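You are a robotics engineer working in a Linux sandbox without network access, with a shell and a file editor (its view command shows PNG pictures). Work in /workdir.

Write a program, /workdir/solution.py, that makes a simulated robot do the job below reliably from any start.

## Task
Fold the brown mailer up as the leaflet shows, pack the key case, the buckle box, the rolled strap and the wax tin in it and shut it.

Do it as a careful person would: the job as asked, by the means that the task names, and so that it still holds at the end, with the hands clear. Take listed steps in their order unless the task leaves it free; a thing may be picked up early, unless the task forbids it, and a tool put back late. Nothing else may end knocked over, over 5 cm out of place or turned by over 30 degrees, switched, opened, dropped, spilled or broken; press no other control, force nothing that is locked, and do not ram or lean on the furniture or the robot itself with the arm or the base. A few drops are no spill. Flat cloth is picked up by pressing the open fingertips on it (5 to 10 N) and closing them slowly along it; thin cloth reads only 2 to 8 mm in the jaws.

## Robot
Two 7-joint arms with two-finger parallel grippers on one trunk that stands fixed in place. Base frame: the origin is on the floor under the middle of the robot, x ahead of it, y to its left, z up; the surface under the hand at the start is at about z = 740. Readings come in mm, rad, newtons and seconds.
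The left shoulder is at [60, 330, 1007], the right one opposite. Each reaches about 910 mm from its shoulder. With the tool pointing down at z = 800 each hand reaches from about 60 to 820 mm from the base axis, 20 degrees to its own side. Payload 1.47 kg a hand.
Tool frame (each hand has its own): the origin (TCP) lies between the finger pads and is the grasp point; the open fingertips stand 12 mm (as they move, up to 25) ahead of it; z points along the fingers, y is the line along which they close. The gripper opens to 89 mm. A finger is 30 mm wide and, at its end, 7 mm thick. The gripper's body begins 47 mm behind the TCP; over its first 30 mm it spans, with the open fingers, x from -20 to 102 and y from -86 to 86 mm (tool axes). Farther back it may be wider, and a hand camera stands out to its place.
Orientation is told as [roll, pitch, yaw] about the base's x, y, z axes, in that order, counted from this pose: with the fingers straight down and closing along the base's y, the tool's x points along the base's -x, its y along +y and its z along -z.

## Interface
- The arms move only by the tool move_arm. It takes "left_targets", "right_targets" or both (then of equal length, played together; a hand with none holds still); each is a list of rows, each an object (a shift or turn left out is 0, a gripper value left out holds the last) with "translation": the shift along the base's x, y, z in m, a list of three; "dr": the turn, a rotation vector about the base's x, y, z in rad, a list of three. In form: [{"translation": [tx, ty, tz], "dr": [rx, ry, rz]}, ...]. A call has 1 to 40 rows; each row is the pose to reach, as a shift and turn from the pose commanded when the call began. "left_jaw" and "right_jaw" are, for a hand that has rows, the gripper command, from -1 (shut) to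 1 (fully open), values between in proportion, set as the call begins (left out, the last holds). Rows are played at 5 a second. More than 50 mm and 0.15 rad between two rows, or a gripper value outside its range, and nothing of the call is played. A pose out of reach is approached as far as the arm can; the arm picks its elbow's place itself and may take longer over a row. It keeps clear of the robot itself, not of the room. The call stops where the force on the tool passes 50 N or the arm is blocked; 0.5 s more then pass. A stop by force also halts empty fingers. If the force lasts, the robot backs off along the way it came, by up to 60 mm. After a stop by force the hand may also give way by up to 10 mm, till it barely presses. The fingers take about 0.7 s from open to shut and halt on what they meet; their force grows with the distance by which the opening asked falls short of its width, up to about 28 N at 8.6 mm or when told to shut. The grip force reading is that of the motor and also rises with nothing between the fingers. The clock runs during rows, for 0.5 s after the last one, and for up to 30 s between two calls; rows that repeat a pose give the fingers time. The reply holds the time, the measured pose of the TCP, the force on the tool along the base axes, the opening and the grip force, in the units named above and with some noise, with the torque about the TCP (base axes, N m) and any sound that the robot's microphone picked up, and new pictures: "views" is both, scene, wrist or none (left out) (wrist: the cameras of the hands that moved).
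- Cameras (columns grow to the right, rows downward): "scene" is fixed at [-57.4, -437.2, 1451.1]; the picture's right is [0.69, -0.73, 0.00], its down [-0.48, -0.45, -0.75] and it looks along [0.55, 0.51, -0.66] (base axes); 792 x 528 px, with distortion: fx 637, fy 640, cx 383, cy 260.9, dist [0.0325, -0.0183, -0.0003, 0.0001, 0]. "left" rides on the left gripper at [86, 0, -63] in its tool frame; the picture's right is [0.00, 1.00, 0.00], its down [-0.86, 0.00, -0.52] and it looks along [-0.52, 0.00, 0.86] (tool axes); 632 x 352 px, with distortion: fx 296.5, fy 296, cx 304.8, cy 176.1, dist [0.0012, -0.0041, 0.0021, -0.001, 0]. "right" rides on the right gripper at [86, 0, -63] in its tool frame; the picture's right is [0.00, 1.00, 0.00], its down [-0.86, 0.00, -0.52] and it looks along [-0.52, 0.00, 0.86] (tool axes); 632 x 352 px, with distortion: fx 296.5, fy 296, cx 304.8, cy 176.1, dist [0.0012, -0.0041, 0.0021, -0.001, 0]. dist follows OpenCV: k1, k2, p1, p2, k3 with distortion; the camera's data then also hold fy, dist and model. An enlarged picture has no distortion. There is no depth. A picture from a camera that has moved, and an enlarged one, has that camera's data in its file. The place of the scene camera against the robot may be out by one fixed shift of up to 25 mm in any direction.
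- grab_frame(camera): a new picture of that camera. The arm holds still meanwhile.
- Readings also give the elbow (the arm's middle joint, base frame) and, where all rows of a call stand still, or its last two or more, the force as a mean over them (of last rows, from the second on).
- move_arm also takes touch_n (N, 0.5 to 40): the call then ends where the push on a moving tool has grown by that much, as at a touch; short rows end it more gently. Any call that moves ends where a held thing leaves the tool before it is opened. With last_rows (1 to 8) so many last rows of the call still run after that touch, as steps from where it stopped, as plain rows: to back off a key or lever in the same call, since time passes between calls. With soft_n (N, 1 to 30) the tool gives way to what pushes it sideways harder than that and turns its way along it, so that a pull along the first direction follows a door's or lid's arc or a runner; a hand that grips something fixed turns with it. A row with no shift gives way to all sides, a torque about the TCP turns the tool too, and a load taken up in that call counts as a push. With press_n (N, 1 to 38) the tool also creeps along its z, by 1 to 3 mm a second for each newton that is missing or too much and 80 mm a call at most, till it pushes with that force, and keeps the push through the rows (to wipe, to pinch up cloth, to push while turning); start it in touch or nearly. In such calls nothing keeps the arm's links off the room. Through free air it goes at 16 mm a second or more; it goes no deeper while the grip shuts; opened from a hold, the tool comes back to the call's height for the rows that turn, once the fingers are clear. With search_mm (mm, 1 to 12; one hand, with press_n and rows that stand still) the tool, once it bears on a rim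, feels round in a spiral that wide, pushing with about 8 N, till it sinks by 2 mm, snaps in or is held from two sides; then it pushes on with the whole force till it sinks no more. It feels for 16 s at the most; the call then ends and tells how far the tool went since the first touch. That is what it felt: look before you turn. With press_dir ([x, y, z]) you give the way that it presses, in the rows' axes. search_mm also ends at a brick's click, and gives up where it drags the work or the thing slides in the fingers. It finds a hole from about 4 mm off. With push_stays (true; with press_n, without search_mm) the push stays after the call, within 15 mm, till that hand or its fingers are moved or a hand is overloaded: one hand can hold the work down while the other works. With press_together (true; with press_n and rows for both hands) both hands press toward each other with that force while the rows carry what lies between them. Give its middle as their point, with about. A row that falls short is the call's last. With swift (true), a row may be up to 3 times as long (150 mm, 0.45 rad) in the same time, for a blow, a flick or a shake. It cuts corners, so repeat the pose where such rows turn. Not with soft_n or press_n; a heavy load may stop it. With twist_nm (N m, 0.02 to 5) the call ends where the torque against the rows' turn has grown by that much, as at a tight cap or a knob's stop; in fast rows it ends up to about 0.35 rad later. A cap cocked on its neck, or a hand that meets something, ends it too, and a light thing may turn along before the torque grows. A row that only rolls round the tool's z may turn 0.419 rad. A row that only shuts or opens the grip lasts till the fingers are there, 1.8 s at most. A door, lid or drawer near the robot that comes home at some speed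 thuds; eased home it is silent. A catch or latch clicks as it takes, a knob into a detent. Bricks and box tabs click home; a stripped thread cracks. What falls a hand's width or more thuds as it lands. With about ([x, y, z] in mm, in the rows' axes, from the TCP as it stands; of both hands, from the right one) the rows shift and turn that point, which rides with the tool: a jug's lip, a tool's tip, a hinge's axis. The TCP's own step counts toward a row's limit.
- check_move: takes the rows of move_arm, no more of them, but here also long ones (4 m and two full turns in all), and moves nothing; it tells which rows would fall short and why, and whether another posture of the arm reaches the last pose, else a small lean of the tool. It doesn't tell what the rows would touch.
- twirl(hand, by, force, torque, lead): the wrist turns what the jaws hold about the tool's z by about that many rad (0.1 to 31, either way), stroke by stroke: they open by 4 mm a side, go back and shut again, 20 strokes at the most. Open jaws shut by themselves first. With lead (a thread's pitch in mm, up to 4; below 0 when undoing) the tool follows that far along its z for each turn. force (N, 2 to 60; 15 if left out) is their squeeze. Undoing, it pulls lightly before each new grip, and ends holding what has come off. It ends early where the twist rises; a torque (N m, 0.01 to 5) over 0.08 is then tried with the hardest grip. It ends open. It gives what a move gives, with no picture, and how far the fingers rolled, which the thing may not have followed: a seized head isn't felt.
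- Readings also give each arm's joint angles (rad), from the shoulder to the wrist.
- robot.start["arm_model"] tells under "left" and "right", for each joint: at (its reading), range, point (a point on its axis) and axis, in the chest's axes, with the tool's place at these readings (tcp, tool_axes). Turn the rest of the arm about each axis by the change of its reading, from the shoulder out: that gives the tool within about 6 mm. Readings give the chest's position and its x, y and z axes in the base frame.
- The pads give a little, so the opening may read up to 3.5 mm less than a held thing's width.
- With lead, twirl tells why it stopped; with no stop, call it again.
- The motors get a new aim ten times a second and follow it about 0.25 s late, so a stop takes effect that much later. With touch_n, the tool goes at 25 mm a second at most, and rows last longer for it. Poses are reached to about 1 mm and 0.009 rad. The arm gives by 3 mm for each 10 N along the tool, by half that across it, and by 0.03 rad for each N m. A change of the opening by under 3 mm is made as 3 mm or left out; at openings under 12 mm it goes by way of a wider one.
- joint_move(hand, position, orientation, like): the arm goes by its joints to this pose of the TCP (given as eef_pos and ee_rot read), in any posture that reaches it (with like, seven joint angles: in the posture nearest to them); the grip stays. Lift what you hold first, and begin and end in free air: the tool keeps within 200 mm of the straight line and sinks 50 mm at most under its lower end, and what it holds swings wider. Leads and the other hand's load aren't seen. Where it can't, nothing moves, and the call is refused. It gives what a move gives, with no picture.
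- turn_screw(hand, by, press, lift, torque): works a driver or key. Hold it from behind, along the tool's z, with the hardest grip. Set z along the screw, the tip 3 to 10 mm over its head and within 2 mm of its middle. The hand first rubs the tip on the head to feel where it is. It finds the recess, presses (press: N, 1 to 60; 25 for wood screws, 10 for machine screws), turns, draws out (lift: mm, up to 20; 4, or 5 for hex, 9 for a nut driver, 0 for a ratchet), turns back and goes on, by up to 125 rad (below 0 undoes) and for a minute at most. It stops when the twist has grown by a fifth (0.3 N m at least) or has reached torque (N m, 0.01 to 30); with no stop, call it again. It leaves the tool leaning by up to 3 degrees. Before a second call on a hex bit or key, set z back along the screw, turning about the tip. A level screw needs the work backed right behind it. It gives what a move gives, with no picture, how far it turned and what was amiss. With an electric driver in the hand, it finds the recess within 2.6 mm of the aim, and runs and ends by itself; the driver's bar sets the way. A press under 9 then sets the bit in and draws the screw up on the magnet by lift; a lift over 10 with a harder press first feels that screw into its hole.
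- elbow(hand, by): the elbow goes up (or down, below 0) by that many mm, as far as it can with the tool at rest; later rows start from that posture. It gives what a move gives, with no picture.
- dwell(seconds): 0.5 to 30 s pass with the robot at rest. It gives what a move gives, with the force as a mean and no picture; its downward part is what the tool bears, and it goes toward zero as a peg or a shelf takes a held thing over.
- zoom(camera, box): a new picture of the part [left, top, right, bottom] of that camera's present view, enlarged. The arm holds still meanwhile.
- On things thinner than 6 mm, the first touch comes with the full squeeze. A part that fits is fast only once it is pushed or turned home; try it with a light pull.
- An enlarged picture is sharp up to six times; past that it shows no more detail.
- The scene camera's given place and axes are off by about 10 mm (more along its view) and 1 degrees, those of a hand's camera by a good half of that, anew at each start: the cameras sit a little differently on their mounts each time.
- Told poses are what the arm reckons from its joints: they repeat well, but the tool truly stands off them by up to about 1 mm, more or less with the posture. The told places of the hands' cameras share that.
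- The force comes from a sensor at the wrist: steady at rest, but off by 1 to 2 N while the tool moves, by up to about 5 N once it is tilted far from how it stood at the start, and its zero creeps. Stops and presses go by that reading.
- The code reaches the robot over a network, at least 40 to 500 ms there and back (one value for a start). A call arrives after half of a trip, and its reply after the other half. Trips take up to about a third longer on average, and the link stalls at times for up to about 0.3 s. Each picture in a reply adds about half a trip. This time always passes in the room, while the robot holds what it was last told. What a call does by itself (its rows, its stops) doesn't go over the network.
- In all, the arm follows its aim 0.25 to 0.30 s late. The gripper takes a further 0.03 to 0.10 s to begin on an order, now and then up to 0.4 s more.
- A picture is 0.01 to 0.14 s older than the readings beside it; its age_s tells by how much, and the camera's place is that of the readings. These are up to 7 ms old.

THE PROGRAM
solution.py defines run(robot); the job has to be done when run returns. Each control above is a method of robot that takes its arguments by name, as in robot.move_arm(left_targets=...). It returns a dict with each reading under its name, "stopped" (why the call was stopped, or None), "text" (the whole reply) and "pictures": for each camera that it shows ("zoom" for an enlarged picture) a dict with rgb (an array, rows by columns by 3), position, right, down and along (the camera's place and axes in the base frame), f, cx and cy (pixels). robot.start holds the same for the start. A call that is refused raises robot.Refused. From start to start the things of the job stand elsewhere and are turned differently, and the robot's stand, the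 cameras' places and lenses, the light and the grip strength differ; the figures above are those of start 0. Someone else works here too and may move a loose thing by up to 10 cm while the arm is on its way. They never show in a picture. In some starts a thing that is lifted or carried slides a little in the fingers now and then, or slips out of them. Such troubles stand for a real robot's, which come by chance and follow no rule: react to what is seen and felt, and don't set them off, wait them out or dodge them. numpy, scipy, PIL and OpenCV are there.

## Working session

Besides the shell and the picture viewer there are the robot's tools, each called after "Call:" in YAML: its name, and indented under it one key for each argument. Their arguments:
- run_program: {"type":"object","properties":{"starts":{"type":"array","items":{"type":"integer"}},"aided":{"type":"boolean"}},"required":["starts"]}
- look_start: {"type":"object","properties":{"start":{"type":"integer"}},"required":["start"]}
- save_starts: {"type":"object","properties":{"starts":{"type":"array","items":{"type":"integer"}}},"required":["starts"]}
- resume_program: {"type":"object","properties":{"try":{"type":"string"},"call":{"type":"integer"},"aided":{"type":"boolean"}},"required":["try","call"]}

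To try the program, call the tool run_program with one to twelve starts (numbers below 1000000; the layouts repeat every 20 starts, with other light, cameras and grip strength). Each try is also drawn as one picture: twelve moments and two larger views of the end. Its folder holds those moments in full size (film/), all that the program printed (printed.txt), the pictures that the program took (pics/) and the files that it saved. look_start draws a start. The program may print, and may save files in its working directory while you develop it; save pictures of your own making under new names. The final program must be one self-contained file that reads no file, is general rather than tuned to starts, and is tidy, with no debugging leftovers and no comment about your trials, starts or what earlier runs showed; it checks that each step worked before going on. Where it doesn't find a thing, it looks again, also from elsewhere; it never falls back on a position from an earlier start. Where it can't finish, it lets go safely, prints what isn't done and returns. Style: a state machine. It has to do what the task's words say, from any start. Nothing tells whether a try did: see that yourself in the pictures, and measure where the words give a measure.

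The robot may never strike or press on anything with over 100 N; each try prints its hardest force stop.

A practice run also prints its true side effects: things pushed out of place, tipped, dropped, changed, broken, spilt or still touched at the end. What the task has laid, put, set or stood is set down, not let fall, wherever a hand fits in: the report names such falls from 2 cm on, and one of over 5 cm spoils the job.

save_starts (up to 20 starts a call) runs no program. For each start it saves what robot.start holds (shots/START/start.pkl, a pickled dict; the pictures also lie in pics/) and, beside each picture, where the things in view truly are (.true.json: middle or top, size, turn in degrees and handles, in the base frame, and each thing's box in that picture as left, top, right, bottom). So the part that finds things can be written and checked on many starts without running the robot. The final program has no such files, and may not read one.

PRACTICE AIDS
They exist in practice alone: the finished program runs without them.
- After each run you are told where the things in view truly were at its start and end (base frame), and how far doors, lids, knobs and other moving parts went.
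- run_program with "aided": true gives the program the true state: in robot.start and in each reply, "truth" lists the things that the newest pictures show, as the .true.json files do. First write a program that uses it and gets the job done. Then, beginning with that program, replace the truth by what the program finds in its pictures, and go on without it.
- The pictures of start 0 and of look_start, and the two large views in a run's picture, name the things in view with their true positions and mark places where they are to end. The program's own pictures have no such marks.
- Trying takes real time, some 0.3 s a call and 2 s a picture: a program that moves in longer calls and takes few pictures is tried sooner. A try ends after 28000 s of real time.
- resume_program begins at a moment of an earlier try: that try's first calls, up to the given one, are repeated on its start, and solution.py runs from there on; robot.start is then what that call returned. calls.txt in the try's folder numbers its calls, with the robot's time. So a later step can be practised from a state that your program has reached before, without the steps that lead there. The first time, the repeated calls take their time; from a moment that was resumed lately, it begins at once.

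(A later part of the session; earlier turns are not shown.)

```bash
cd /workdir && cat src/e_job.py
```

```text
# ---------------------------------------------------------------- the job


class Job:
    """A state machine: the first state whose aim is not met is the one that runs.

    Each state looks before it touches anything. If the mailer is not as the last state should have left it, or
    something does not feel right, the hands withdraw, the mailer is measured anew and the states take it from there.
    """

    TRIES = 4

    def __init__(self, robot):
        self.robot, self.arms = robot, Arms(robot)
        self.mounts = {name: np.zeros(6) for name in HAND.values()}
        self.mailer = self.room = None
        self.places = {}  # the place chosen for each station
        self.unseen = {}  # the former angle of each crease that was folded since the last look
        self.goods, self.packed, self.held = {}, set(), None
        self.board = vec(470, -210)
        self.checked = set()

    def states(self):
        """name: (what it does, whether its aim is met)"""
        def over(least, *creases):
            return self.mailer is not None and all(self.mailer.angles[name] > least for name in creases)

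        def at(station):
            place = self.places.get(id(station))
            return place is not None and (abs(self.mailer.place - place) < (25, 25, 5)).all()

        formed, winged = over(85, "left inner", "right inner"), over(80, "left wing", "right wing") and over(30, "lid")
        states = {
            "survey the table": (self.survey, self.room is not None),
            "place the blank": (self.drag, at(FOR_WALLS) or over(6, "back")),
            "raise the back wall": (self.back_wall, over(60, "back")),
            "raise the front wall": (self.front_wall, over(75, "front")),
            "place it for the sides": (partial(self.shift, FOR_SIDES), at(FOR_SIDES) or formed)}
        for side, name in HAND.items():
            states[f"fold the {name} ears in"] = partial(self.ears, side), over(60, name + " front ear", name + " back ear")
        for side, name in HAND.items():
            states[f"lift the {name} side"] = partial(self.lift_side, side), over(9, name + " outer")
        for side, name in HAND.items():
            states[f"roll the {name} side in"] = partial(self.roll_side, side), over(85, name + " inner")
            if side == LEFT:
                states["tip the lid back"] = self.tip_lid, not over(2, "lid") or "goods" in self.checked
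        states["place it for packing"] = partial(self.shift, FOR_LID), at(FOR_LID) or winged
        for name in GOODS:
            states[f"pack the {name}"] = partial(self.pack, name), name in self.packed
        states.update({
            "check the goods": (self.check_goods, "goods" in self.checked),
            "fold the wings in": (self.wings, winged),
            "fold the tuck": (self.crease_tuck, over(35, "tuck")),
            "shut the lid": (self.shut, over(85, "lid")),
            "check the box": (self.check_box, "box" in self.checked)})
        return states

    def undone(self):
        return [name for name, (_, met) in self.states().items() if not met]

    def run(self):
        tries, lost = Counter(), False
        while (undone := self.undone()) and max(tries.values(), default=0) < self.TRIES:
            state = "recover" if lost else undone[0]
            try:
                (self.recover if lost else self.states()[state][0])()
                tries[state] += state in self.undone()
                lost = False
            except (Trouble, self.robot.Refused) as trouble:
                print(f"{state}: {trouble}")
                tries[state] += 1
                lost = True
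        if undone:
            self.withdraw()
            print("Not done: " + ", ".join(undone))

    # ------------------------------------------------------------ looking

    def view(self, name):
        picture = self.robot.grab_frame(camera=name)["pictures"][name]
        view = View(name, picture, self.mounts.get(name, np.zeros(6)))
        if self.room is not None:
            view.kind[(view.kind > 0) & ~self.room.behind(view)] = 0  # other things are brown, too
        if "wax tin" in self.packed:
            tin = self.mailer.frame(rims(GOODS["wax tin"]) * 1.4 + vec(*GOODS["wax tin"].spot[:2], 0))
            view.kind[(view.kind < 0) & (view.cover([view.outline(tin)]) > 0)] = 0  # it is as green as the table
        return view

    def views(self):
        return [self.view(name) for name in self.mounts]

    def adopt(self, mailer):
        self.mailer = mailer
        self.arms.reframe(mailer.frame)

    def expect(self, angles):
        """Notes how creases should now stand; the next look checks it."""
        self.unseen = {**{name: self.mailer.angles[name] for name in angles}, **self.unseen}
        self.mailer = self.mailer.changed(angles)

    def look(self, views):
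        """Measures the mailer, and checks that it has the shape expected."""
        mailer, unsure = fit(self.mailer, views)
        if unsure > 2 or mailer.misfit(views) > 0.04:
            raise Trouble("the mailer is not as expected")
        for name, former in self.unseen.items():
            if mailer.changed({name: former}).overlap(views) > mailer.overlap(views) + 300:
                raise Trouble(f"the {name} crease did not fold")
        self.unseen = {}
        self.adopt(mailer)

    def look_from(self, side, pose):
        self.arms.swing_to(side, pose, pose)
        self.arms.dwell(0.5)
        return self.view(HAND[side])

    def step_aside(self, *sides):
        """Takes hands up and out to their sides, unless they are high up there already."""
        aims = {side: aim for side, aim in self.arms.aim.items() if side in sides and min(aim.p[2], 2 * side * aim.p[1]) < 260}
        if aims:
            self.arms.move({side: [above(aim), aside(side, aim)] for side, aim in aims.items()})

    def overview(self):
        """What the hands see from their posts."""
        self.step_aside(*HAND)
        return [self.look_from(side, post(side)) for side in HAND]

    def survey(self):
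        """Finds the blank, sets the hands' cameras true on its outline and maps the free table."""
        scene = [self.view("scene")]
        middle = find_blank(scene + self.views()).frame(vec(60, 0, 0))
        self.arms.reframe(level_pose(np.clip(middle[0], 440, 520), np.clip(middle[1], 150, 240), TABLE, 15))
        views = [self.look_from(side, post(side)) for side in HAND]
        for side in HAND:
            views.append(self.look_from(side, viewing(np.zeros(3), lean(side * Y, 12), X, 400)))
            views.append(self.look_from(side, viewing(np.zeros(3), lean(side * Y, 8), -side * Y, 440)))
            self.arms.swing_to(side, post(side), post(side))
        mounts = dict(self.mounts)
        mailer, unsure = fit(find_blank(views[:2]), views, mounts, (14, 12, 5, 2))
        if unsure > 2 or mailer.misfit(views) > 0.04:
            raise Trouble("the blank was not found")
        self.mounts, self.room = mounts, Room(views, mailer)
        self.adopt(mailer)

    def measure(self):
        """Measures the mailer's place and shape anew, from both posts."""
        views = self.overview()
        mailer = max((search(self.mailer.moved(self.mailer.place + (x, y, 0)), views, 16)
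                      for x, y in ((0, 0), (70, 0), (-70, 0), (0, 70), (0, -70))), key=lambda m: m.overlap(views))
        for _ in range(2):
            for name in PANELS:
                if name in self.unseen:
                    now = mailer.angles[name]
                    mailer = max((mailer.changed({name: angle}) for angle in (now, *np.arange(-20, 96, 4))),
                                 key=lambda m: m.overlap(views) + 60 * (m.angles[name] == now))
            mailer = search(mailer, views, 4)
        mailer, unsure = fit(mailer, views)
        if unsure > 2 or mailer.misfit(views) > 0.08:
            raise Trouble("the mailer was not found")
        self.unseen = {}
        self.adopt(mailer)

    def withdraw(self):
        """Lets go and draws both hands back and up."""
        arms = self.arms
        arms.move({side: arms.pose(side) for side in HAND}, step=5, hold=1)
        if self.held:
            self.set_down(arms.aim[RIGHT].p[2] - 20)
        for side in HAND:
            if 1.5 < arms.opening(side) < 25:
                arms.open(side, arms.opening(side) + 12)
        back = {side: aim - aim.R[:, 2] * 45 for side, aim in arms.aim.items() if aim.p[2] < 260}
        if back:
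            arms.move(back, step=15)
            arms.move({side: above(pose, 180) for side, pose in back.items()})

    def recover(self):
        if self.mailer is not None:
            self.withdraw()
            self.measure()

    def approach(self, goals, jaws):
        """Looks from afar, takes the hands round the outside to above their goals, looks again and lowers them."""
        arms, views = self.arms, self.overview()
        self.look(views)
        for side, goal in goals.items():
            arms.swing_to(side, aside(side, goal), goal)
        arms.move({side: above(goal) for side, goal in goals.items()}, jaws, hold=1)
        self.look(views + self.views())
        arms.move(goals)

    # ------------------------------------------------------------ moving the mailer

    def goal_frame(self, station):
        """Chooses the mailer's place at a station, and gives the way there in its present frame."""
        place = self.places[id(station)] = self.room.choose(self.mailer.place, station)
        goal = self.mailer.frame.inverse() @ self.mailer.moved(place).frame
        return place, [Pose().towards(goal, part) for part in sweep(0, 1, 0.1)]

    def drag(self):
        """Slides the flat blank along with a fingertip in each of two opposite notches."""
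        arms = self.arms
        self.approach({side: in_notch(side, 8, 15) for side in HAND}, {LEFT: 0, RIGHT: 0})
        place, way = self.goal_frame(FOR_WALLS)
        arms.move({side: [in_notch(side, 8, -1), in_notch(side, 0.5, -1)] for side in HAND}, step=5, hold=1)
        arms.move({side: [frame @ in_notch(side, 0.5, -1) for frame in way] for side in HAND}, step=15, hold=1)
        self.adopt(self.mailer.moved(place))
        arms.move({side: [in_notch(side, 6, 2), in_notch(side, 6, 60)] for side in HAND}, step=20)

    def shift(self, station):
        """Slides the mailer along by its front wall."""
        arms, grip = self.arms, fingers(vec(-64.5, 30, 30), lean(-X, 1), -Y)
        self.approach({RIGHT: grip + Z * 55}, {RIGHT: 34})
        place, way = self.goal_frame(station)
        arms.move({RIGHT: grip}, step=15, hold=1)
        arms.grip([RIGHT], 1.5, 5)
        arms.move({RIGHT: [frame @ grip for frame in way]}, step=10, hold=1)
        self.adopt(self.mailer.moved(place))
        arms.open(RIGHT, 24)
        arms.move({RIGHT: grip + Z * 70})

    # ------------------------------------------------------------ folding

    def pry(self, side, pose, inward, along, squeeze, resistance, last, ease):
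        """Lifts a flat panel by the friction of a finger that is pressed against its edge.

        `pose`, `inward` and `along` give, for each angle, the finger's pose, the way it presses and the way it goes.
        """
        arms, off, extra, done = self.arms, pose(0) - inward(0) * 8, 0, 0

        def wanted(angle):
            return squeeze * np.interp(angle, [18, 40], [1, ease])

        def pushing(angle, down=0):
            force = (wanted(angle) + extra) * inward(angle) + resistance * min(angle / 15, 1) * along(angle)
            return arms.bearing(side, pose(angle) + sunk, force - Z * down)

        def felt(angle):
            return (free - arms.force(side)) @ inward(angle)

        arms.move({side: [off + Z * 10, off + Z * 2]}, step=8, hold=3)
        free = arms.force(side)
        arms.move({side: off - Z * 2}, step=4, hold=3)
        sunk = Z * (arms.pose(side).p[2] - off.p[2])  # where the table really is
        arms.move({side: [off.towards(pose(0), 0.3) + sunk - Z, pushing(0, 2.5), pushing(0, 1)]}, step=4, hold=3)
        for _ in range(4):
            if abs(squeeze - felt(0)) < 0.1 * squeeze:
                break
            extra += np.clip(1.3 * (squeeze - felt(0)), -4, 5)
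            arms.move({side: pushing(0, 1)}, step=4, hold=3)
        for stop in sorted({3, 7, 13, 22, 33, last}):
            arms.move({side: [pushing(angle) for angle in sweep(done, stop, 1 if stop < 10 else 2)]}, hold=3)
            if felt(stop) < 1.2:
                raise Trouble("the finger slipped off the edge")
            extra, done = extra + np.clip(wanted(stop) - felt(stop), -2, 3), stop
        arms.dwell(3)

    def back_wall(self):
        """Pries the lid and the back wall up, then bends the wall past upright so that it stays."""
        arms, edge = self.arms, folded("lid", self.mailer.angles)(vec(235, 0, 0))
        angle = np.degrees(np.arctan2(edge[2], edge[0] - 64))
        floor, flap = standing(-35, 0, vec(-1, -0.3, 0), 25, vec(0.3, 1, 0)), standing(-15, -198, -Y, 15, X)
        start = at_wing_edge(0, 180) + Z * 10 if angle < 3 else behind_lid(angle, 190)
        self.approach({LEFT: start, RIGHT: floor + Z * 14}, {LEFT: PRY_OPENING, RIGHT: 0})
        arms.press(RIGHT, floor, vec(2, 0, -28))
        self.expect({"back": 74, "lid": 6})
        if angle < 3:
            self.pry(LEFT, at_wing_edge, lambda a: -vec(cos(a), 0.3, sin(a)), lambda a: vec(-sin(a), 0, cos(a)),
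                     8, 1.5, 33, 0.8)
            angle = 8
            arms.move({LEFT: [at_wing_edge(a, np.interp(a, [8, 16, 30], [182, 172, 170])) for a in sweep(33, angle, 3)]
                       + [behind_lid(angle, 190)]}, hold=1)
        arms.move({LEFT: behind_lid(angle, 172)}, step=6, hold=1)
        arms.move({LEFT: [behind_lid(a) for a in sweep(angle, 106, 3)]}, hold=10)
        arms.move({LEFT: [behind_lid(a) for a in sweep(106, 38, 6)]})
        arms.move({RIGHT: [floor, floor + Z * 20, floor + vec(-20, -198, 20), flap + Z * 20]}, step=30)
        arms.press(RIGHT, flap, -Z * 28)
        arms.move({LEFT: [behind_lid(a) for a in sweep(38, 138, 3.2)]}, hold=1)
        arms.dwell(5)
        arms.move({LEFT: [behind_lid(a) for a in sweep(138, 60, 6)]}, hold=1)
        arms.move({LEFT: [behind_lid(60), behind_lid(60) + vec(0, 130, 30)], RIGHT: [flap, flap + Z * 60]})

    def front_wall(self):
        """Pries the front wall up, pushes it upright and then presses it far over so that it stays."""
        arms, angle = self.arms, self.mailer.angles["front"]
        floor, flap = standing(8, 84, Y, 33, Y), standing(24, 150, Y, 25, Y)
        first = max(angle - 8, 16)

        def pushing(a, share=1):
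            force = vec(np.interp(a, [0, 90, 125], [0, 4, 2]), 0, np.interp(a, [0, 90, 125], [4.5, 0, -4]))
            return arms.bearing(RIGHT, at_front_edge(a, 62, np.interp(a, [20, 100], [13, 10]), 20), share * force)

        def pressing(a, share=1):
            way = unit(vec(sin(a), 0, cos(a) - np.interp(a, [90, 140], [0, 0.6])))
            return arms.bearing(RIGHT, on_front_wall(a), share * np.interp(a, [45, 90, 135, 152], [0, 4, 7, 14]) * way)
< truncated lines 297-364 >
...(99.5, 32)):
            arms.move({side: across_side(side, out, height)}, {side: 0}, step=1, hold=6)
            if arms.opening(side) < 11:
                break
        arms.move({side: across_side(side, 99.5, 23)}, step=2, hold=8)
        if not 7 < arms.opening(side) < 11:
            raise Trouble(f"the {name} wall is {arms.opening(side):.1f} mm thick")
        top = across_side(side, 98, 72.5)
        arms.move({side: across_side(side, 99.5, 26)}, {side: 30}, hold=2)
        arms.move({side: top + Z * 16}, step=15, hold=1)
        arms.move({side: top + Z * 14}, {side: 0}, hold=1)
        arms.press(side, top, -Z * 22)
        arms.dwell(2)
        arms.move({side: [top, top + Z * 5, top + Z * 60]}, step=20)
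        arms.move({-side: [arms.pose(-side) + Z * height for height in (0, 8, 90)]}, step=20)
        self.mailer = self.mailer.changed({"front": 88.5, "back": 88.5, name + " front ear": 90, name + " back ear": 90})

    def square_walls(self, side):
        """Draws the front and back walls upright by the ears of one side, so that the other side can roll over."""
        arms = self.arms
        arms.move({side: [on_floor(side) + Z * height for height in (0, 5, 85)]}, step=25)
        for wall, first, force in (("front", 84, 3), ("back", 70, 6)):
            tip = partial(over_ear, side, wall)
            arms.move({side: [tip(first, 25), tip(first, 3)]}, step=25, hold=1)
            arms.move({side: [arms.bearing(side, tip(a), -Z * np.interp(a - first, [0, 4], [0, force]))
                              for a in sweep(first, 87.5, 1.5)]}, hold=3)
            if wall == "front":
                arms.move({side: [tip(88, 3), tip(88, 30)]}, step=15)

    def tip_lid(self):
        """Bends the lid backwards until it rests clear of the box's opening."""
        arms, wall, angle = self.arms, on_side_wall(LEFT), self.mailer.angles["lid"] + 10
        self.approach({LEFT: wall + Z * 14, RIGHT: before_lid(angle)}, {LEFT: 0, RIGHT: 0})
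        arms.press(LEFT, wall, -Z * 20)
        self.expect({"lid": -6})
        arms.move({RIGHT: [before_lid(a) for a in sweep(angle, -27, 2.5)]}, hold=10)
        arms.move({RIGHT: [before_lid(a) for a in sweep(-27, 12, 4)]})
        arms.move({LEFT: [wall, wall + Z * 10, wall + Z * 60]}, step=20)

    # ------------------------------------------------------------ packing

    def find_goods(self, name):
        """Looks down on the board, and on its surroundings if need be, until this thing is found."""
        near = self.goods.pop(name).p[:2] if name in self.goods else self.board
        self.arms.open(RIGHT, 89)
        for shift in ((0, 0), (110, 0), (-110, 0), (0, 170), (0, -120)):
            spot = np.clip(near + shift, (310, -350), (640, 120))
            pose = viewing(vec(*spot, TABLE) + X * 30, lean(-X, 8), -X, 380)
            view = self.look_from(RIGHT, self.arms.frame.inverse() @ pose)
            found = {other: find_good(GOODS[other], view, spot) for other in GOODS if other not in self.packed}
            self.goods.update({other: pose for other, pose in found.items() if pose})
            if found[name]:
                return
        raise Trouble(f"the {name} is not to be seen")

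    def grip_yaw(self, name):
        """The thing's yaw, of those that it looks the same at, that suits the wrist and leaves the fingers room."""
        good, pose = GOODS[name], self.goods[name]
        best = np.degrees(np.arctan2(pose.p[1] + 330, pose.p[0] - 60)) - 112
        if good.length != good.width:
            return best + (pose.yaw - best + 90) % 180 - 90
        others = [self.goods[other](rims(GOODS[other])).mean(0) for other in self.goods.keys() - self.packed - {name}]
        tips = both_sides([(0, good.width / 2 + 18)])

        def room(yaw):
            ends = level_pose(*pose.p, yaw)([(x, y, 10) for x, y in tips])
            return min([60, *(np.linalg.norm(ends - other, axis=1).min() for other in others)]) + yaw / 100

        return max(best + np.arange(-75, 76, 15), key=room)

    def pick(self, name):
        """Grips a thing and lifts it a little. Returns its place in the mailer's frame (x, y, z, yaw)."""
        arms, good, grip = self.arms, GOODS[name], on_good(GOODS[name])

        def place():
            return vec(*arms.frame.inverse()(self.goods[name].p), self.grip_yaw(name) - arms.frame.yaw)

        for attempt in range(3):
            if attempt or name not in self.goods:
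                self.find_goods(name)
            pose = level_pose(*place()) @ grip
            arms.swing_to(RIGHT, pose + Z * 130, pose)
            views = []
            for height in (90, 32):
                arms.move({RIGHT: level_pose(*place()) @ grip + Z * height}, {RIGHT: good.width + 20}, hold=2)
                views.append(self.view("right"))
                pose, share = place_good(good, views, self.goods[name])
                if share < 0.7:
                    break
                self.goods[name] = pose
            else:
                break
        else:
            raise Trouble(f"the {name} is not where it was seen")
        pose = level_pose(*place()) @ grip
        arms.move({RIGHT: pose + Z * 28}, hold=1)
        arms.move({RIGHT: pose}, step=5, hold=1, touch_n=6)
        if arms.pose(RIGHT).p[2] > pose.p[2] + 6:
            raise Trouble(f"the fingers came down on the {name}")
        arms.grip([RIGHT], good.width - 4, good.width + 3)
        self.held = name
        self.carry([pose + Z * 30], 10)
        return place()

    def carry(self, way, step):
        self.arms.move({RIGHT: way}, step=step, hold=2, carrying=True)
        name = self.held
        if self.arms.opening(RIGHT) < GOODS[name].width - 4:
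            self.held = None
            del self.goods[name]
            self.board = tool_pose(self.arms.last, RIGHT).p[:2]
            raise Trouble(f"the {name} slipped out")

    def set_down(self, depth):
        """Lowers what is held until it touches, by `depth` at the most, and lets go of it."""
        arms = self.arms
        arms.move({RIGHT: arms.aim[RIGHT] - Z * depth}, step=max(1.5, depth / 30), touch_n=3, carrying=True)
        rest = arms.pose(RIGHT) + Z * 0.5
        arms.move({RIGHT: rest}, {RIGHT: GOODS[self.held].width + 5}, hold=3)
        self.held = None
        arms.move({RIGHT: [rest + Z * 25, rest + Z * 90]}, step=15)

    def pack(self, name):
        arms, good, grip = self.arms, GOODS[name], on_good(GOODS[name])
        self.step_aside(*HAND)
        arms.swing_to(LEFT, post(LEFT), post(LEFT))
        start = self.pick(name)
        x, y, yaw = good.spot
        wait = vec(min(x, 0), -200, 80, yaw)
        self.carry([level_pose(*(start + (wait - start) * part + vec(0, 0, 30 * (1 - part), 0))) @ grip
                    for part in sweep(0, 1, 0.25)], 25)
        self.look(self.views())
        self.carry([level_pose(x, y, 84, yaw) @ grip], 25)
        held, share = fit_good(good, [self.view("right")], arms.frame @ arms.pose(RIGHT) @ grip.inverse(), (4, 0, 4, 0))
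        slide = (arms.frame.inverse()(held.p) - vec(x, y, 84)) * (share > 0.5)
        self.carry([level_pose(*(vec(x, y, height) - slide), yaw) @ grip for height in (84, CARD + 10)], 25)
        self.set_down(16)
        self.goods[name] = arms.frame @ level_pose(x, y, CARD, yaw)
        self.packed.add(name)
        if good.pushed:
            self.push(good)
            self.goods[name] = arms.frame @ level_pose(x, good.pushed, CARD, yaw)

    def push(self, good):
        """Pushes a thing towards the side of the box."""
        arms, way, high = self.arms, np.sign(good.pushed), vec(-30, 0, 130)
        start = partial(beside_good, good, good.spot[1] - way * 6)
        arms.move({RIGHT: [Pose(high, arms.aim[RIGHT].R), Pose(high, start(0).R), start(32)]}, {RIGHT: 16}, hold=1)
        arms.move({RIGHT: start(6)}, step=4, touch_n=5)
        arms.move({RIGHT: beside_good(good, good.pushed, 6)}, step=4, hold=2)
        arms.move({RIGHT: [beside_good(good, good.pushed - way * 5, height) for height in (6, 100)]}, step=25)

    def check_goods(self):
        """Looks into the box: each thing must lie on its floor, clear of where the wings and the tuck go."""
        arms = self.arms
        over = fingers(vec(-12, 12, 125), Z, Y)
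        arms.move({RIGHT: [Pose((-30, 0, 135), arms.aim[RIGHT].R), Pose((-30, 0, 135), over.R), over]}, {RIGHT: 0}, hold=2)
        view = self.view("right")
        for name, good in GOODS.items():
            pose, share = fit_good(good, [view], self.goods[name], (8, 8, 0, 4))
            if share < 0.6:
                self.packed.remove(name)
                del self.goods[name]
        if len(self.packed) == len(GOODS):
            self.checked.add("goods")

    # ------------------------------------------------------------ shutting

    def wings(self):
        """Folds both wings, steers them into the box and presses the lid down far enough to keep them there."""
        arms, off = self.arms, -100 * sin(self.mailer.angles["lid"]) * X
        self.approach({side: on_wing(side, 0, 0, 15, 50) + off for side in HAND}, {LEFT: 40, RIGHT: 40})
        arms.move({side: on_wing(side, 0, 0, 15) + off for side in HAND}, step=20, hold=1)
        arms.move({side: on_wing(side, 0, 0, 15) for side in HAND}, step=5, hold=1)
        arms.grip(HAND, 1.5, 5)
        self.expect({"lid": 51, "left wing": 88, "right wing": 88})
        arms.move({side: [on_wing(side, a, 0, 15) for a in sweep(0, 100, 5)] for side in HAND}, hold=2)
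        for side in HAND:
            arms.open(side, 12)
            arms.move({side: on_wing(side, 100)}, hold=1)
            arms.grip([side], 1.5, 5)
        arms.move({side: [on_wing(side, 100, a) - Z * min(1, a / 6) for a in sweep(0, 45, 3)] for side in HAND}, hold=2)
        arms.move({side: [on_wing(side, a, 45) - Z for a in sweep(100, 91, 3)] for side in HAND}, hold=1)
        for side in HAND:
            clear = on_wing(side, 90, 45, 2, 28)
            arms.move({side: on_wing(side, 91, 45)}, {side: 14}, hold=3)
            arms.move({side: [clear, clear + side * Y * 70, fingers(vec(-10, side * 190, 170), Z, X)]}, step=15, hold=1)
            if side == LEFT:
                over = on_lid(42, 95, 30, 35)
                arms.move({LEFT: [over + vec(0, 130, 20), over, on_lid(42, 95, 30, 5)]}, {LEFT: 0}, step=20)
                arms.move({LEFT: [on_lid(a, 95, 30) for a in (43, 45)]}, step=3, hold=2)
        arms.move({LEFT: [on_lid(a, 67 / sin(a), 30) for a in sweep(45, 72, 1.5)]}, hold=5)
        arms.move({LEFT: [on_lid(a, 67 / sin(a), 30) for a in sweep(72, 42, 3)] + [on_lid(42, 100, 30, 35)]}, hold=2)

    def brace(self, right):
        """Sets the left hand against the back of the box, while the right one goes to a pose beside it."""
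        arms = self.arms
        if np.linalg.norm(arms.aim[LEFT].p - behind_box().p) > 10:
            arms.move({LEFT: Pose(behind_box(30).p + Z * 120, arms.aim[LEFT].R)}, {LEFT: 56})
            arms.swing_to(LEFT, behind_box(25) + Z * 110, behind_box())
            arms.swing_to(RIGHT, *right)
            self.look(self.views())
            arms.move({LEFT: [behind_box(12) + Z * 60, behind_box(12)]}, step=20, hold=1)
            arms.move({LEFT: behind_box(-3)}, step=3, hold=2)
            self.adopt(self.mailer.moved((*self.mailer.frame(-3 * X)[:2], self.mailer.place[2])))
        else:
            arms.swing_to(RIGHT, *right)
            self.look(self.views())

    def braced(self, force):
        return self.arms.bearing(LEFT, behind_box(), -X * force)

    def crease_tuck(self):
        """Pinches the tuck and twists it over, pushing it towards the lid so that the lid stays where it is."""
        arms, lid = self.arms, 46

        def pinch(angle, force):
            return arms.bearing(RIGHT, on_tuck(lid, angle), force * vec(sin(lid), 0, -cos(lid)))

        self.brace((on_tuck(lid, 0, 130), on_tuck(lid, 45)))
        arms.move({RIGHT: [on_tuck(lid, 0, 45), on_tuck(lid, 0)]}, {RIGHT: 50}, step=15, hold=1)
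        arms.grip([RIGHT], 1.5, 5)
        self.expect({"tuck": 52})
        arms.move({RIGHT: pinch(0, 6), LEFT: self.braced(6 * sin(lid))}, step=2, hold=3)
        arms.move({RIGHT: [pinch(a, 6) for a in sweep(0, 96, 3)]}, hold=3)
        arms.dwell(3)
        back = [(a, np.interp(a, [52, 75], [0, 6])) for a in sweep(96, 52, 4)]
        arms.move({RIGHT: [pinch(a, force) for a, force in back],
                   LEFT: [self.braced(force * sin(lid)) for _, force in back]}, hold=2)
        arms.move({RIGHT: on_tuck(lid, 52)}, {RIGHT: 24}, hold=4)
        arms.move({RIGHT: [on_tuck(lid, 52, 45), on_tuck(lid, 52, 130)]}, step=20)
        self.mailer = self.mailer.changed({"lid": lid})

    def shut(self):
        """Bends the tuck under, steers it in behind the front wall and presses the lid home."""
        arms = self.arms
        keys = np.array([(44, 50, 44, 0), (52, 66, 43, 1), (55, 85, 41, 3), (56, 112, 38, 4.5), (63, 112, 36, 4.5),
                         (71, 104, 33, 4), (75, 101, 29, 4)])  # lid, tuck, radius of the fingertip on the tuck, force
        first = astride_tuck(*keys[0, :3])
        self.brace((first + vec(0, -150, 60), astride_tuck(58, 90, 40)))
        arms.move({RIGHT: [first + Z * 40, first + Z * 5]}, {RIGHT: 54}, step=25)
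        self.expect({"lid": 90, "tuck": 89})
        for start, end in zip(keys, keys[1:]):
            way = [start + (end - start) * part for part in sweep(0, 1, 3 / (abs(end - start) @ (2, 1, 0, 0)))]
            arms.move({RIGHT: [arms.bearing(RIGHT, astride_tuck(lid, tuck, radius),
                                            force * lid_panel("tuck", lid, tuck).R[:, 2])
                               for lid, tuck, radius, force in way],
                       LEFT: [self.braced(max(0, -force * cos(lid + tuck) - 2)) for lid, tuck, _, force in way]}, hold=2)
        last = lid_panel("lid", keys[-1, 0]).inverse() @ astride_tuck(*keys[-1, :3])
        rear = last(vec(0, -27 * np.sign(last.R[0, 1]), tip_reach(54)))
        way = [fingers(lid_panel("lid", lid)(rear), lean(X, tilt), -Y, 54, X) for lid, tilt in ((75, 0), (76, 10), (83, 8))]
        arms.move({LEFT: [behind_box(10), behind_box(10) + Z * 90, behind_box(10) + vec(-60, 240, 120)]}, step=25)
        arms.move({RIGHT: way}, step=3, hold=2)
        arms.move({RIGHT: way[-1] + Z * 60}, step=8)
        arms.move({RIGHT: [on_lid(68, 108, -20, 25), on_lid(68, 108, -20, 3)]}, {RIGHT: 0}, step=20)
        arms.move({RIGHT: [on_lid(a, 108, -20) for a in (*sweep(68, 86, 2), *sweep(86, 93, 0.5))]}, hold=4)
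        arms.move({RIGHT: [on_lid(90, 108, -20, gap) for gap in (10, 80)]}, step=15)

    def check_box(self):
        """Stands back, gives the lid time to spring open if it will, and measures it."""
        self.withdraw()
        self.arms.dwell(5)
        self.measure()
        if self.mailer.angles["lid"] > 85:
            self.checked.add("box")
```

```bash
cd /workdir && sed -n 295,366p src/e_job.py
```

```text
            way = unit(vec(sin(a), 0, cos(a) - np.interp(a, [90, 140], [0, 0.6])))
            return arms.bearing(RIGHT, on_front_wall(a), share * np.interp(a, [45, 90, 135, 152], [0, 4, 7, 14]) * way)

        start = at_front_edge(0, 70) + Z * 10 if angle < 16 else at_front_edge(first, 72, 0, 20)
        self.approach({LEFT: floor + Z * 14, RIGHT: start}, {LEFT: 0, RIGHT: PRY_OPENING})
        self.expect({"front": 89})
        if angle < 16:
            arms.press(LEFT, floor, vec(-6, 0, -30))
            self.pry(RIGHT, at_front_edge, lambda a: vec(cos(a), 0, -sin(a)), lambda a: vec(sin(a), 0, cos(a)),
                     13, 4, 48, 0.85)
            arms.move({RIGHT: [at_front_edge(a, np.interp(a, [20, 34, 48], [70, 61, 59])) for a in sweep(48, 20, 4)]})
        arms.move({RIGHT: at_front_edge(first, 68, 13, 20)}, hold=2)
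        arms.move({LEFT: [floor, floor + Z * 14, flap + Z * 14]}, step=25)
        arms.press(LEFT, flap, vec(-2, 0, -30))
        arms.move({RIGHT: [pushing(a) for a in sweep(first, 105, 3)]}, hold=5)
        arms.move({RIGHT: [pushing(a, 0.3) for a in sweep(105, 50, 8)] + [pushing(50, 0) + vec(-25, 0, 45)]})
        arms.move({RIGHT: [pressing(38) + Z * 50, pressing(38) + Z * 45, pressing(38)]}, {RIGHT: 0}, step=15)
        arms.move({RIGHT: [pressing(a) for a in (*sweep(38, 128, 4), *sweep(128, 151, 1.5))]}, hold=1)
        arms.dwell(8)
        arms.move({RIGHT: [pressing(a, 0.3) for a in sweep(151, 70, 5)]}, hold=1)
        arms.move({RIGHT: [on_front_wall(70), on_front_wall(70) + Z * 70],
                   LEFT: [flap, flap + Z * 15, flap + vec(-20, 90, 60)]})
        self.mailer = self.mailer.changed({"left front ear": -19, "right front ear": -19})

    def ears(self, side):
        """Bends each ear of one side far in, so that it springs back to about square."""
        arms, floor = self.arms, on_floor(-side)
        self.approach({side: on_ear(side, "front", 87, -38, 47, 4) + side * Y * 60, -side: floor + Z * 14},
                      {LEFT: 0, RIGHT: 0})
        arms.press(-side, floor, -Z * 25)
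        for wall, wall_angle, first in (("front", 87, -38), ("back", 74, -22)):
            tip = partial(on_ear, side, wall, wall_angle)
            self.expect({f"{HAND[side]} {wall} ear": 80})
            if wall == "back":
                arms.move({side: tip(first, 47, 4) + side * Y * 75 + Z * 10}, hold=1)
            arms.move({side: tip(first, 47, 4)}, step=20)
            arms.move({side: [tip(a, np.interp(a, [0, 40], [47, 42])) for a in sweep(first, 143, 5)]}, hold=2)
            arms.dwell(4)
            arms.move({side: [tip(a) for a in sweep(143, 55, 10)] + [tip(55) + side * Y * 85]}, hold=1)
        arms.move({-side: [floor, floor + Z * 15]})

    def lift_side(self, side):
        """Pries a side flap up until it keeps enough of a slope for a finger to get under it."""
        arms, edge = self.arms, partial(at_side_edge, side)
        floor = standing(-3, side * 55, -side * Y, 10, -side * Y)
        self.approach({side: edge(0) + vec(-8, 0, 12), -side: floor + Z * 14}, {LEFT: 0, RIGHT: 0})
        arms.press(-side, floor, vec(-3, 0, -32))
        self.expect({HAND[side] + " outer": 17})
        squeeze = np.clip(0.23 * arms.force(-side)[2], 5.8, 7.5)
        self.pry(side, edge, lambda a: X, lambda a: vec(0, -side * sin(a), cos(a)), squeeze, 1.7, 42, 0.9)
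        arms.move({side: [arms.bearing(side, edge(a), X * np.interp(a, [18, 30], [0, 5])) for a in sweep(42, 18, 4)]
                   + [edge(18) - X * 10]})
        arms.move({side: [edge(18) - X * 10, edge(18) + vec(-10, side * 60, 0)], -side: [floor, floor + Z * 30]}, step=25)

    def roll_side(self, side):
        """Raises a side wall, rolls its inner wall over the ears and presses its tabs into the floor."""
        arms, name, floor = self.arms, HAND[side], on_floor(-side)
        self.approach({side: under_side(side, 10, 150), -side: floor + Z * 14}, {LEFT: 0, RIGHT: 0})
        arms.press(-side, floor, -Z * 25)
        self.expect({name + " outer": 90, name + " top": 88, name + " inner": 92})
        arms.move({side: [under_side(side, a, np.interp(a, [40, 75], [113, 118])) for a in (10, *sweep(10, 78, 4))]
                   + [rolling(side, 0, 0, 35)]}, step=15, hold=1)
        arms.move({side: rolling(side, 0, 60, 35)}, {side: 60}, hold=1)
        arms.move({side: [rolling(side, a, 60, np.interp(a, [0, 85], [35, 30])) for a in sweep(0, 85, 5)]}, hold=2)
        if self.mailer.angles[HAND[-side] + " inner"] < 85:
            self.square_walls(-side)
        for angle, opening, tilt in ((108, 53, 20), (125, 46, 12), (140, 40, 6), (150, 34, 0)):
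            arms.move({side: rolling(side, angle, opening, tilt, 85)}, {side: opening}, step=4, hold=3)
        arms.move({side: across_side(side, 93, 25)}, {side: 26}, step=2, hold=3)
        for out, height in ((96, 26), (98, 28), (99.5, 30), (99.5, 32)):
            arms.move({side: across_side(side, out, height)}, {side: 0}, step=1, hold=6)
            if arms.opening(side) < 11:
```

```bash
cd /workdir && cat src/a_geom.py src/b_arms.py
```

```text
import re
from collections import Counter, namedtuple
from functools import cached_property, lru_cache, partial

import cv2
import numpy as np
from scipy.spatial.transform import Rotation

# ---------------------------------------------------------------- geometry
# Lengths are in mm and angles in degrees unless a name says otherwise.

X, Y, Z = np.eye(3)
LEFT, RIGHT = 1, -1
HAND = {LEFT: "left", RIGHT: "right"}
TOOL_DOWN = np.diag([-1.0, 1.0, -1.0])
TABLE = 740.0


def vec(*values):
    return np.array(values, float)


def unit(v):
    return np.asarray(v, float) / np.linalg.norm(v)


def cos(degrees):
    return np.cos(np.radians(degrees))


def sin(degrees):
    return np.sin(np.radians(degrees))


def turn(axis, degrees):
    return cv2.Rodrigues(unit(axis) * np.radians(degrees))[0]


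def lean(towards, degrees):
    """The vertical, leaned over towards a level direction."""
    return Z * cos(degrees) + unit(towards) * sin(degrees)


def sweep(first, last, step):
    """Evenly spaced values after `first`, up to and including `last`."""
    return np.linspace(first, last, max(1, int(np.ceil(abs(last - first) / step))) + 1)[1:]


class Pose:
    """A rigid transform."""

    def __init__(self, p=(0, 0, 0), R=np.eye(3)):
        self.p, self.R = np.array(p, float), R

    def __matmul__(self, other):
        return Pose(self.p + self.R @ other.p, self.R @ other.R)

    def __call__(self, points):
        return np.asarray(points, float) @ self.R.T + self.p

    def __add__(self, shift):
        return Pose(self.p + shift, self.R)

    def __sub__(self, shift):
        return Pose(self.p - shift, self.R)

    def inverse(self):
        return Pose(-self.R.T @ self.p, self.R.T)

    def towards(self, other, part):
        R = Rotation.from_rotvec(part * Rotation.from_matrix(other.R @ self.R.T).as_rotvec()).as_matrix()
        return Pose(self.p + part * (other.p - self.p), R @ self.R)

    @property
    def yaw(self):
        return np.degrees(np.arctan2(self.R[1, 0], self.R[0, 0]))


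def level_pose(x, y, z, yaw):
    return Pose((x, y, z), turn(Z, yaw))


def tip_reach(opening):
    """How far the fingertips stand ahead of the TCP."""
    return np.interp(opening, [0, 20, 30, 45, 60, 70, 80, 89], [24.6, 25.4, 25.1, 23.7, 21.2, 18.9, 15.8, 12.2])


def fingers(point, back, camera, opening=0, finger=None):
    """The tool pose with the fingertips at `point`, the wrist towards `back` and the camera towards `camera`.

    `point` is midway between the tips or, where `finger` gives a direction, the inner edge of the tip on that side.
    """
    z = -unit(back)
    x = unit(camera - (camera @ z) * z)
    y = np.cross(z, x)
    across = 0 if finger is None else np.sign(finger @ y) * opening / 2
    return Pose(point - y * across - z * tip_reach(opening), np.column_stack([x, y, z]))


def viewing(target, back, camera, distance):
    """The tool pose whose camera looks at `target` from `distance` towards `back`, on the hand's side `camera`."""
    eye = fingers(target, back, camera).R
    R = eye @ turn(Y, 31.2)
    return Pose(target - eye[:, 2] * distance - R @ vec(86, 0, -63), R)


# ---------------------------------------------------------------- the mailer
# Its frame lies on the table under the middle of its floor, X towards the lid and Y to the left.

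CARD = 3.0


def both_sides(half):
    return half + [(x, -y) for x, y in reversed(half)]


def blank_panels():
    """name: (parent, outward direction, distance of the crease from the middle, outline in the flat blank)"""
    panels = {
        "floor": (None, None, 0, both_sides([(-64, 103), (64, 103)])),
        "front": ("floor", -X, 64, both_sides([(-64, 99.7), (-126.3, 99.7), (-126.3, 11), (-119, 7.8), (-115.5, 1)])),
        "back": ("floor", X, 64, both_sides([(64, 99.7), (127, 99.7)])),
        "lid": ("back", X, 127, both_sides([(127, 92), (252, 92)])),
        "tuck": ("lid", X, 252, both_sides([(252, 87), (286, 87), (294.5, 85.3), (301.5, 80.5), (306.3, 73.5),
                                            (308, 65)])),
    }
    ear = [(66.5, 100), (66.5, 156), (70, 159.5), (108.7, 159.4), (122.4, 134.2), (124.5, 100)]
    wing = [(128.5, 92), (131, 100), (135.3, 109.2), (142.6, 118.4), (152.7, 127.4), (165.6, 136.2), (182, 145.5),
            (225.4, 145.5), (244.5, 92)]
    inner = [(61, 173), (58, 233.5), (46, 233.5), (44.5, 236), (22.5, 236), (21, 233.5)]
    for side, name in HAND.items():
        def flap(parent, crease, outline, way=1):
            return parent, side * Y, crease, [(x * way, y * side) for x, y in outline]
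        panels[name + " front ear"] = flap("front", 100, ear, -1)
        panels[name + " back ear"] = flap("back", 100, ear)
        panels[name + " wing"] = flap("lid", 92, wing)
        panels[name + " outer"] = flap("floor", 103, [(-65, 103), (-65, 166), (65, 166), (65, 103)])
        panels[name + " top"] = flap(name + " outer", 166, [(-61, 166), (-61, 173), (61, 173), (61, 166)])
        panels[name + " inner"] = flap(name + " top", 173, inner + [(-x, y) for x, y in reversed(inner)])
    return panels


PANELS = blank_panels()


def folded(name, angles):
    """Where a panel's points go, from their place in the flat blank, with the creases at these angles."""
    parent, outward, crease, _ = PANELS[name]
    if parent is None:
        return Pose()
    R = turn(vec(outward[1], -outward[0], 0), angles.get(name, 0.0))
    pivot = outward * crease + Z * CARD / 2
    return folded(parent, angles) @ Pose(pivot - R @ pivot, R)


# ---------------------------------------------------------------- the goods
# radius: of the corners; rims: (height, inset) of the lower and upper rim of the coloured part; spot: where it is set
# down in the box (x, y, yaw); pushed: the y to which it is then pushed, where the open hand would not fit;
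# grip: the fingertips' height.

BOARD = TABLE + 9
Good = namedtuple("Good", "length width radius rims spot pushed grip colour")
GOODS = {
    "key case": Good(75, 50, 8, ((12, 0), (19, 4)), (15, -26, 0), -58, 4,
                     lambda v: (v.red > 16) & (v.red < 34) & (v.yellow > 3)),
    "buckle box": Good(60, 40, 2, ((4, 0), (20, 0)), (-19, 30, 0), 63, 4,
                       lambda v: (abs(v.red) < 3) & (abs(v.yellow - 1.5) < 4) & (v.light > 0.8)),
    "rolled strap": Good(52, 52, 26, ((1, 0), (20, 0)), (28, 14, -12), None, 4,
                         lambda v: (v.red > 25) & (v.yellow < 2)),
    "wax tin": Good(44, 44, 22, ((11, 1), (18, 1)), (-24, 5, 0), None, 8,
                    lambda v: (v.yellow > 2) & ((v.yellow - v.red > 23) & (v.red < -12) | (v.red * v.light < -16))),
}


def rims(good):
    """Points round the coloured part of a thing, in its own frame."""
    ring = np.array([(cos(a), sin(a), 0) for a in np.arange(7.5, 360, 15)])
    centres = np.sign(ring) * (vec(good.length, good.width, 0) / 2 - good.radius)
    return np.vstack([centres + ring * (good.radius - inset) + Z * height for height, inset in good.rims])

# ---------------------------------------------------------------- the arms


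class Trouble(Exception):
    """A step did not work."""


def tool_pose(reply, side):
    R = Rotation.from_euler("xyz", reply[HAND[side] + "_ee_rot"]).as_matrix()
    return Pose(reply[HAND[side] + "_eef_pos"], R @ TOOL_DOWN)


class ArmModel:
    """One arm's kinematics, used to ask for a posture with the elbow upright."""

    def __init__(self, start, side):
        model = start["arm_model"][HAND[side]]
        chest = Pose(start["chest position"], np.array(start["chest axes"], float).T)
        self.at, self.range = np.array(model["at"]), np.array(model["range"])
        self.range[3, 0] = 0.3  # never quite stretched
        self.points, self.axes = chest(model["point"]), np.array(model["axis"]) @ chest.R.T
        self.axes /= np.linalg.norm(self.axes, axis=1)[:, None]
        self.tool = chest @ Pose(model["tcp"], Rotation.from_matrix(np.array(model["tool_axes"]).T).as_matrix())

    def forward(self, joints):
        """The tool's pose and its Jacobian (lengths in units of 300 mm)."""
        moved, points, axes = Pose(), [], []
        turns = Rotation.from_rotvec(self.axes * (joints - self.at)[:, None]).as_matrix()
        for point, axis, R in zip(self.points, self.axes, turns):
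            points.append(moved(point))
            axes.append(moved.R @ axis)
            moved = moved @ Pose(point - R @ point, R)
        tool = moved @ self.tool
        return tool, np.hstack([np.cross(axes, tool.p - np.array(points)) / 300, axes]).T

    @staticmethod
    def strain(joints):
        """How far each joint is from where it leaves the arm most freedom."""
        return joints * vec(0, 0, 0.7, 0, 0.3, 0, 0) + 2 * np.eye(7)[6] * (joints[6] - np.clip(joints[6], -2.2, 2.2))

    def solve(self, goal, joints, relax=0):
        """The joints that reach `goal`, after `relax` steps of easing the posture, and by how much they miss it."""
        for count in range(relax + 8):
            tool, J = self.forward(joints)
            error = np.append((goal.p - tool.p) / 300, Rotation.from_matrix(goal.R @ tool.R.T).as_rotvec())
            inverse = J.T @ np.linalg.inv(J @ J.T + 1e-4 * np.eye(6))
            change = inverse @ error - (count < relax) * 0.6 * (np.eye(7) - inverse @ J) @ self.strain(joints)
            joints = np.clip(joints + change * min(1, 0.4 / (np.abs(change).max() + 1e-9)),
                             self.range[:, 0] + 0.05, self.range[:, 1] - 0.05)
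        return joints, 300 * np.linalg.norm(error)

    def posture(self, pose, then):
        """Joints for `pose` from which a straight move to `then` ends in an easy posture."""
        found = [self.solve(then, vec(0.6, 0.1, 0, 1.6, 0, 1.3, roll), 50) for roll in (-2.5, 0, 2.5)]
        joints = min(found, key=lambda f: f[1] + np.abs(self.strain(f[0])).sum())[0]
        for part in sweep(0, 1, 0.125):
            joints = self.solve(then.towards(pose, part), joints)[0]
        return joints


class Arms:
    """Moves the hands. Poses and forces are told in `frame`, which follows the mailer."""

    ROWS = 40
    MOST_LAG = 24  # an arm that yields much more than this counts as blocked
    JOINT_GIVE = vec(0.9, 0.85, 1.45, 1.3, 0.5, 1.5, 4) / 1000  # rad per N m

    def __init__(self, robot):
        self.robot = robot
        self.last = robot.start
        self.frame = Pose()
        self.aim = {side: self.pose(side) for side in HAND}
        self.model = {side: ArmModel(robot.start, side) for side in HAND}

    def reframe(self, frame):
        self.aim = {side: frame.inverse() @ self.frame @ pose for side, pose in self.aim.items()}
        self.frame = frame

    def read(self, side, name):
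        return self.last[f"{HAND[side]}_{name}"]

    def pose(self, side):
        return self.frame.inverse() @ tool_pose(self.last, side)

    def force(self, side):
        return np.array(self.last.get(f"{HAND[side]}_mean force", self.read(side, "force"))) @ self.frame.R

    def opening(self, side):
        return self.read(side, "gripper_width")

    def settle(self, side):
        """Takes the measured pose for the commanded one; right where the hand bears no load."""
        self.aim[side] = self.pose(side)

    def bearing(self, side, pose, force):
        """The pose to command so that the yielding arm stands at `pose` with its fingertips exerting `force`."""
        along = pose.R[:, 2]
        J = self.model[side].forward(np.array(self.read(side, "joint angles")))[1]
        J = np.vstack([0.3 * self.frame.R.T @ J[:3], self.frame.R.T @ J[3:]])
        give = J @ (self.JOINT_GIVE * (J.T @ np.append(force, np.cross(0.024 * along, force))))
        shift = 1000 * give[:3] + 0.14 * force + 0.16 * along * (along @ force)
        return Pose(pose.p + shift, Rotation.from_rotvec(give[3:]).as_matrix() @ pose.R)

    def press(self, side, pose, force):
        """Sets the fingertips down at `pose` from just above it and makes them exert `force`."""
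        self.move({side: [pose + Z * 12, pose + Z * 3]}, hold=1)
        force = force * min(1, self.MOST_LAG / (np.linalg.norm(self.bearing(side, pose, force).p - pose.p) + 1e-9))
        free = self.force(side)
        self.move({side: self.bearing(side, pose, 0.8 * force)}, step=5, hold=1)
        self.move({side: self.bearing(side, self.aim[side], force + self.force(side) - free)}, step=5, hold=1)
        if (free - self.force(side)) @ force < 0.4 * force @ force:
            raise Trouble(f"the {HAND[side]} hand found nothing to press on")

    def grip(self, sides, thinnest, thickest):
        """Shuts the fingers and checks what is between them."""
        self.move({side: self.aim[side] for side in sides}, dict.fromkeys(sides, 0), hold=3)
        for side in sides:
            if not thinnest < self.opening(side) < thickest:
                raise Trouble(f"the {HAND[side]} hand holds {self.opening(side):.1f} mm")

    def open(self, side, opening):
        self.move({side: self.aim[side]}, {side: opening}, hold=2)

    def dwell(self, seconds):
        self.last = self.robot.dwell(seconds=seconds)

    def swing_to(self, side, pose, then):
        """Goes to a pose in free air by the joints, in a posture fit for working at `then`."""
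        pose, then = self.frame @ pose, self.frame @ then
        self.last = self.robot.joint_move(
            hand=HAND[side], position=pose.p.tolist(), like=self.model[side].posture(pose, then).tolist(),
            orientation=Rotation.from_matrix(pose.R @ TOOL_DOWN).as_euler("xyz").tolist())
        self.settle(side)

    def move(self, ways, jaws=None, step=40.0, hold=0, carrying=False, **options):
        """Plays `ways` (side: a pose, or a list of poses) with rows of at most `step` mm and `hold` rows at rest."""
        ways = {side: way if isinstance(way, list) else [way] for side, way in ways.items()}
        rows = {side: [] for side in ways}
        at = {side: self.aim[side] for side in ways}
        legs = max(map(len, ways.values()))
        for leg in range(legs):
            goal = {side: way[min(leg, len(way) - 1)] for side, way in ways.items()}
            need = [max(np.linalg.norm(goal[side].p - at[side].p) / step,
                        Rotation.from_matrix(goal[side].R @ at[side].R.T).magnitude() / 0.14) for side in ways]
            count = max(1, int(np.ceil(max(need) - 1e-6)))
            pause = count > 1 and step > 20 and leg + 1 < legs  # lets the lagging arm reach a corner
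            for side in ways:
                rows[side] += [at[side].towards(goal[side], (row + 1) / count) for row in range(count)]
                rows[side] += [goal[side]] * pause
            at = goal
        for side in ways:
            rows[side] += [at[side]] * hold
        first, count = 0, len(rows[side])
        while first < count:
            aims = dict(self.aim)
            self.play({side: way[first:first + self.ROWS] for side, way in rows.items()}, jaws or {}, options)
            stopped = self.last["stopped"]
            if stopped and "held thing left" in stopped and not carrying:
                # Card that brushed both fingers was taken for a load: take up the rows and the pushes again.
                first += int(re.search(r"row (\d+)", stopped).group(1)) - 1
                for side in HAND:
                    way = rows.get(side, [aims[side]] * count)
                    rows[side] = [self.aim[side].towards(way[first], part / 4) for part in (1, 2, 3)] + way[first:]
                first, count = 0, len(rows[side])
            elif stopped:
                break
            else:
                first += self.ROWS

    def play(self, rows, jaws, options):
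        call = dict(options)
        for side, way in rows.items():
            start = self.aim[side]
            call[HAND[side] + "_targets"] = [
                {"translation": (self.frame.R @ (pose.p - start.p) / 1000).tolist(),
                 "dr": (self.frame.R @ Rotation.from_matrix(pose.R @ start.R.T).as_rotvec()).tolist()} for pose in way]
            if side in jaws:
                call[HAND[side] + "_jaw"] = float(np.clip(jaws[side] / 44.5 - 1, -1, 1))
        self.last = self.robot.move_arm(**call)
        for side, way in rows.items():
            self.aim[side] = way[-1]
            short = f"{HAND[side]} hand out of reach" in self.last["text"]
            if short and np.linalg.norm(self.pose(side).p - way[-1].p) > 2:
                self.settle(side)
        if self.last["stopped"]:
            for side in HAND:
                self.settle(side)
```

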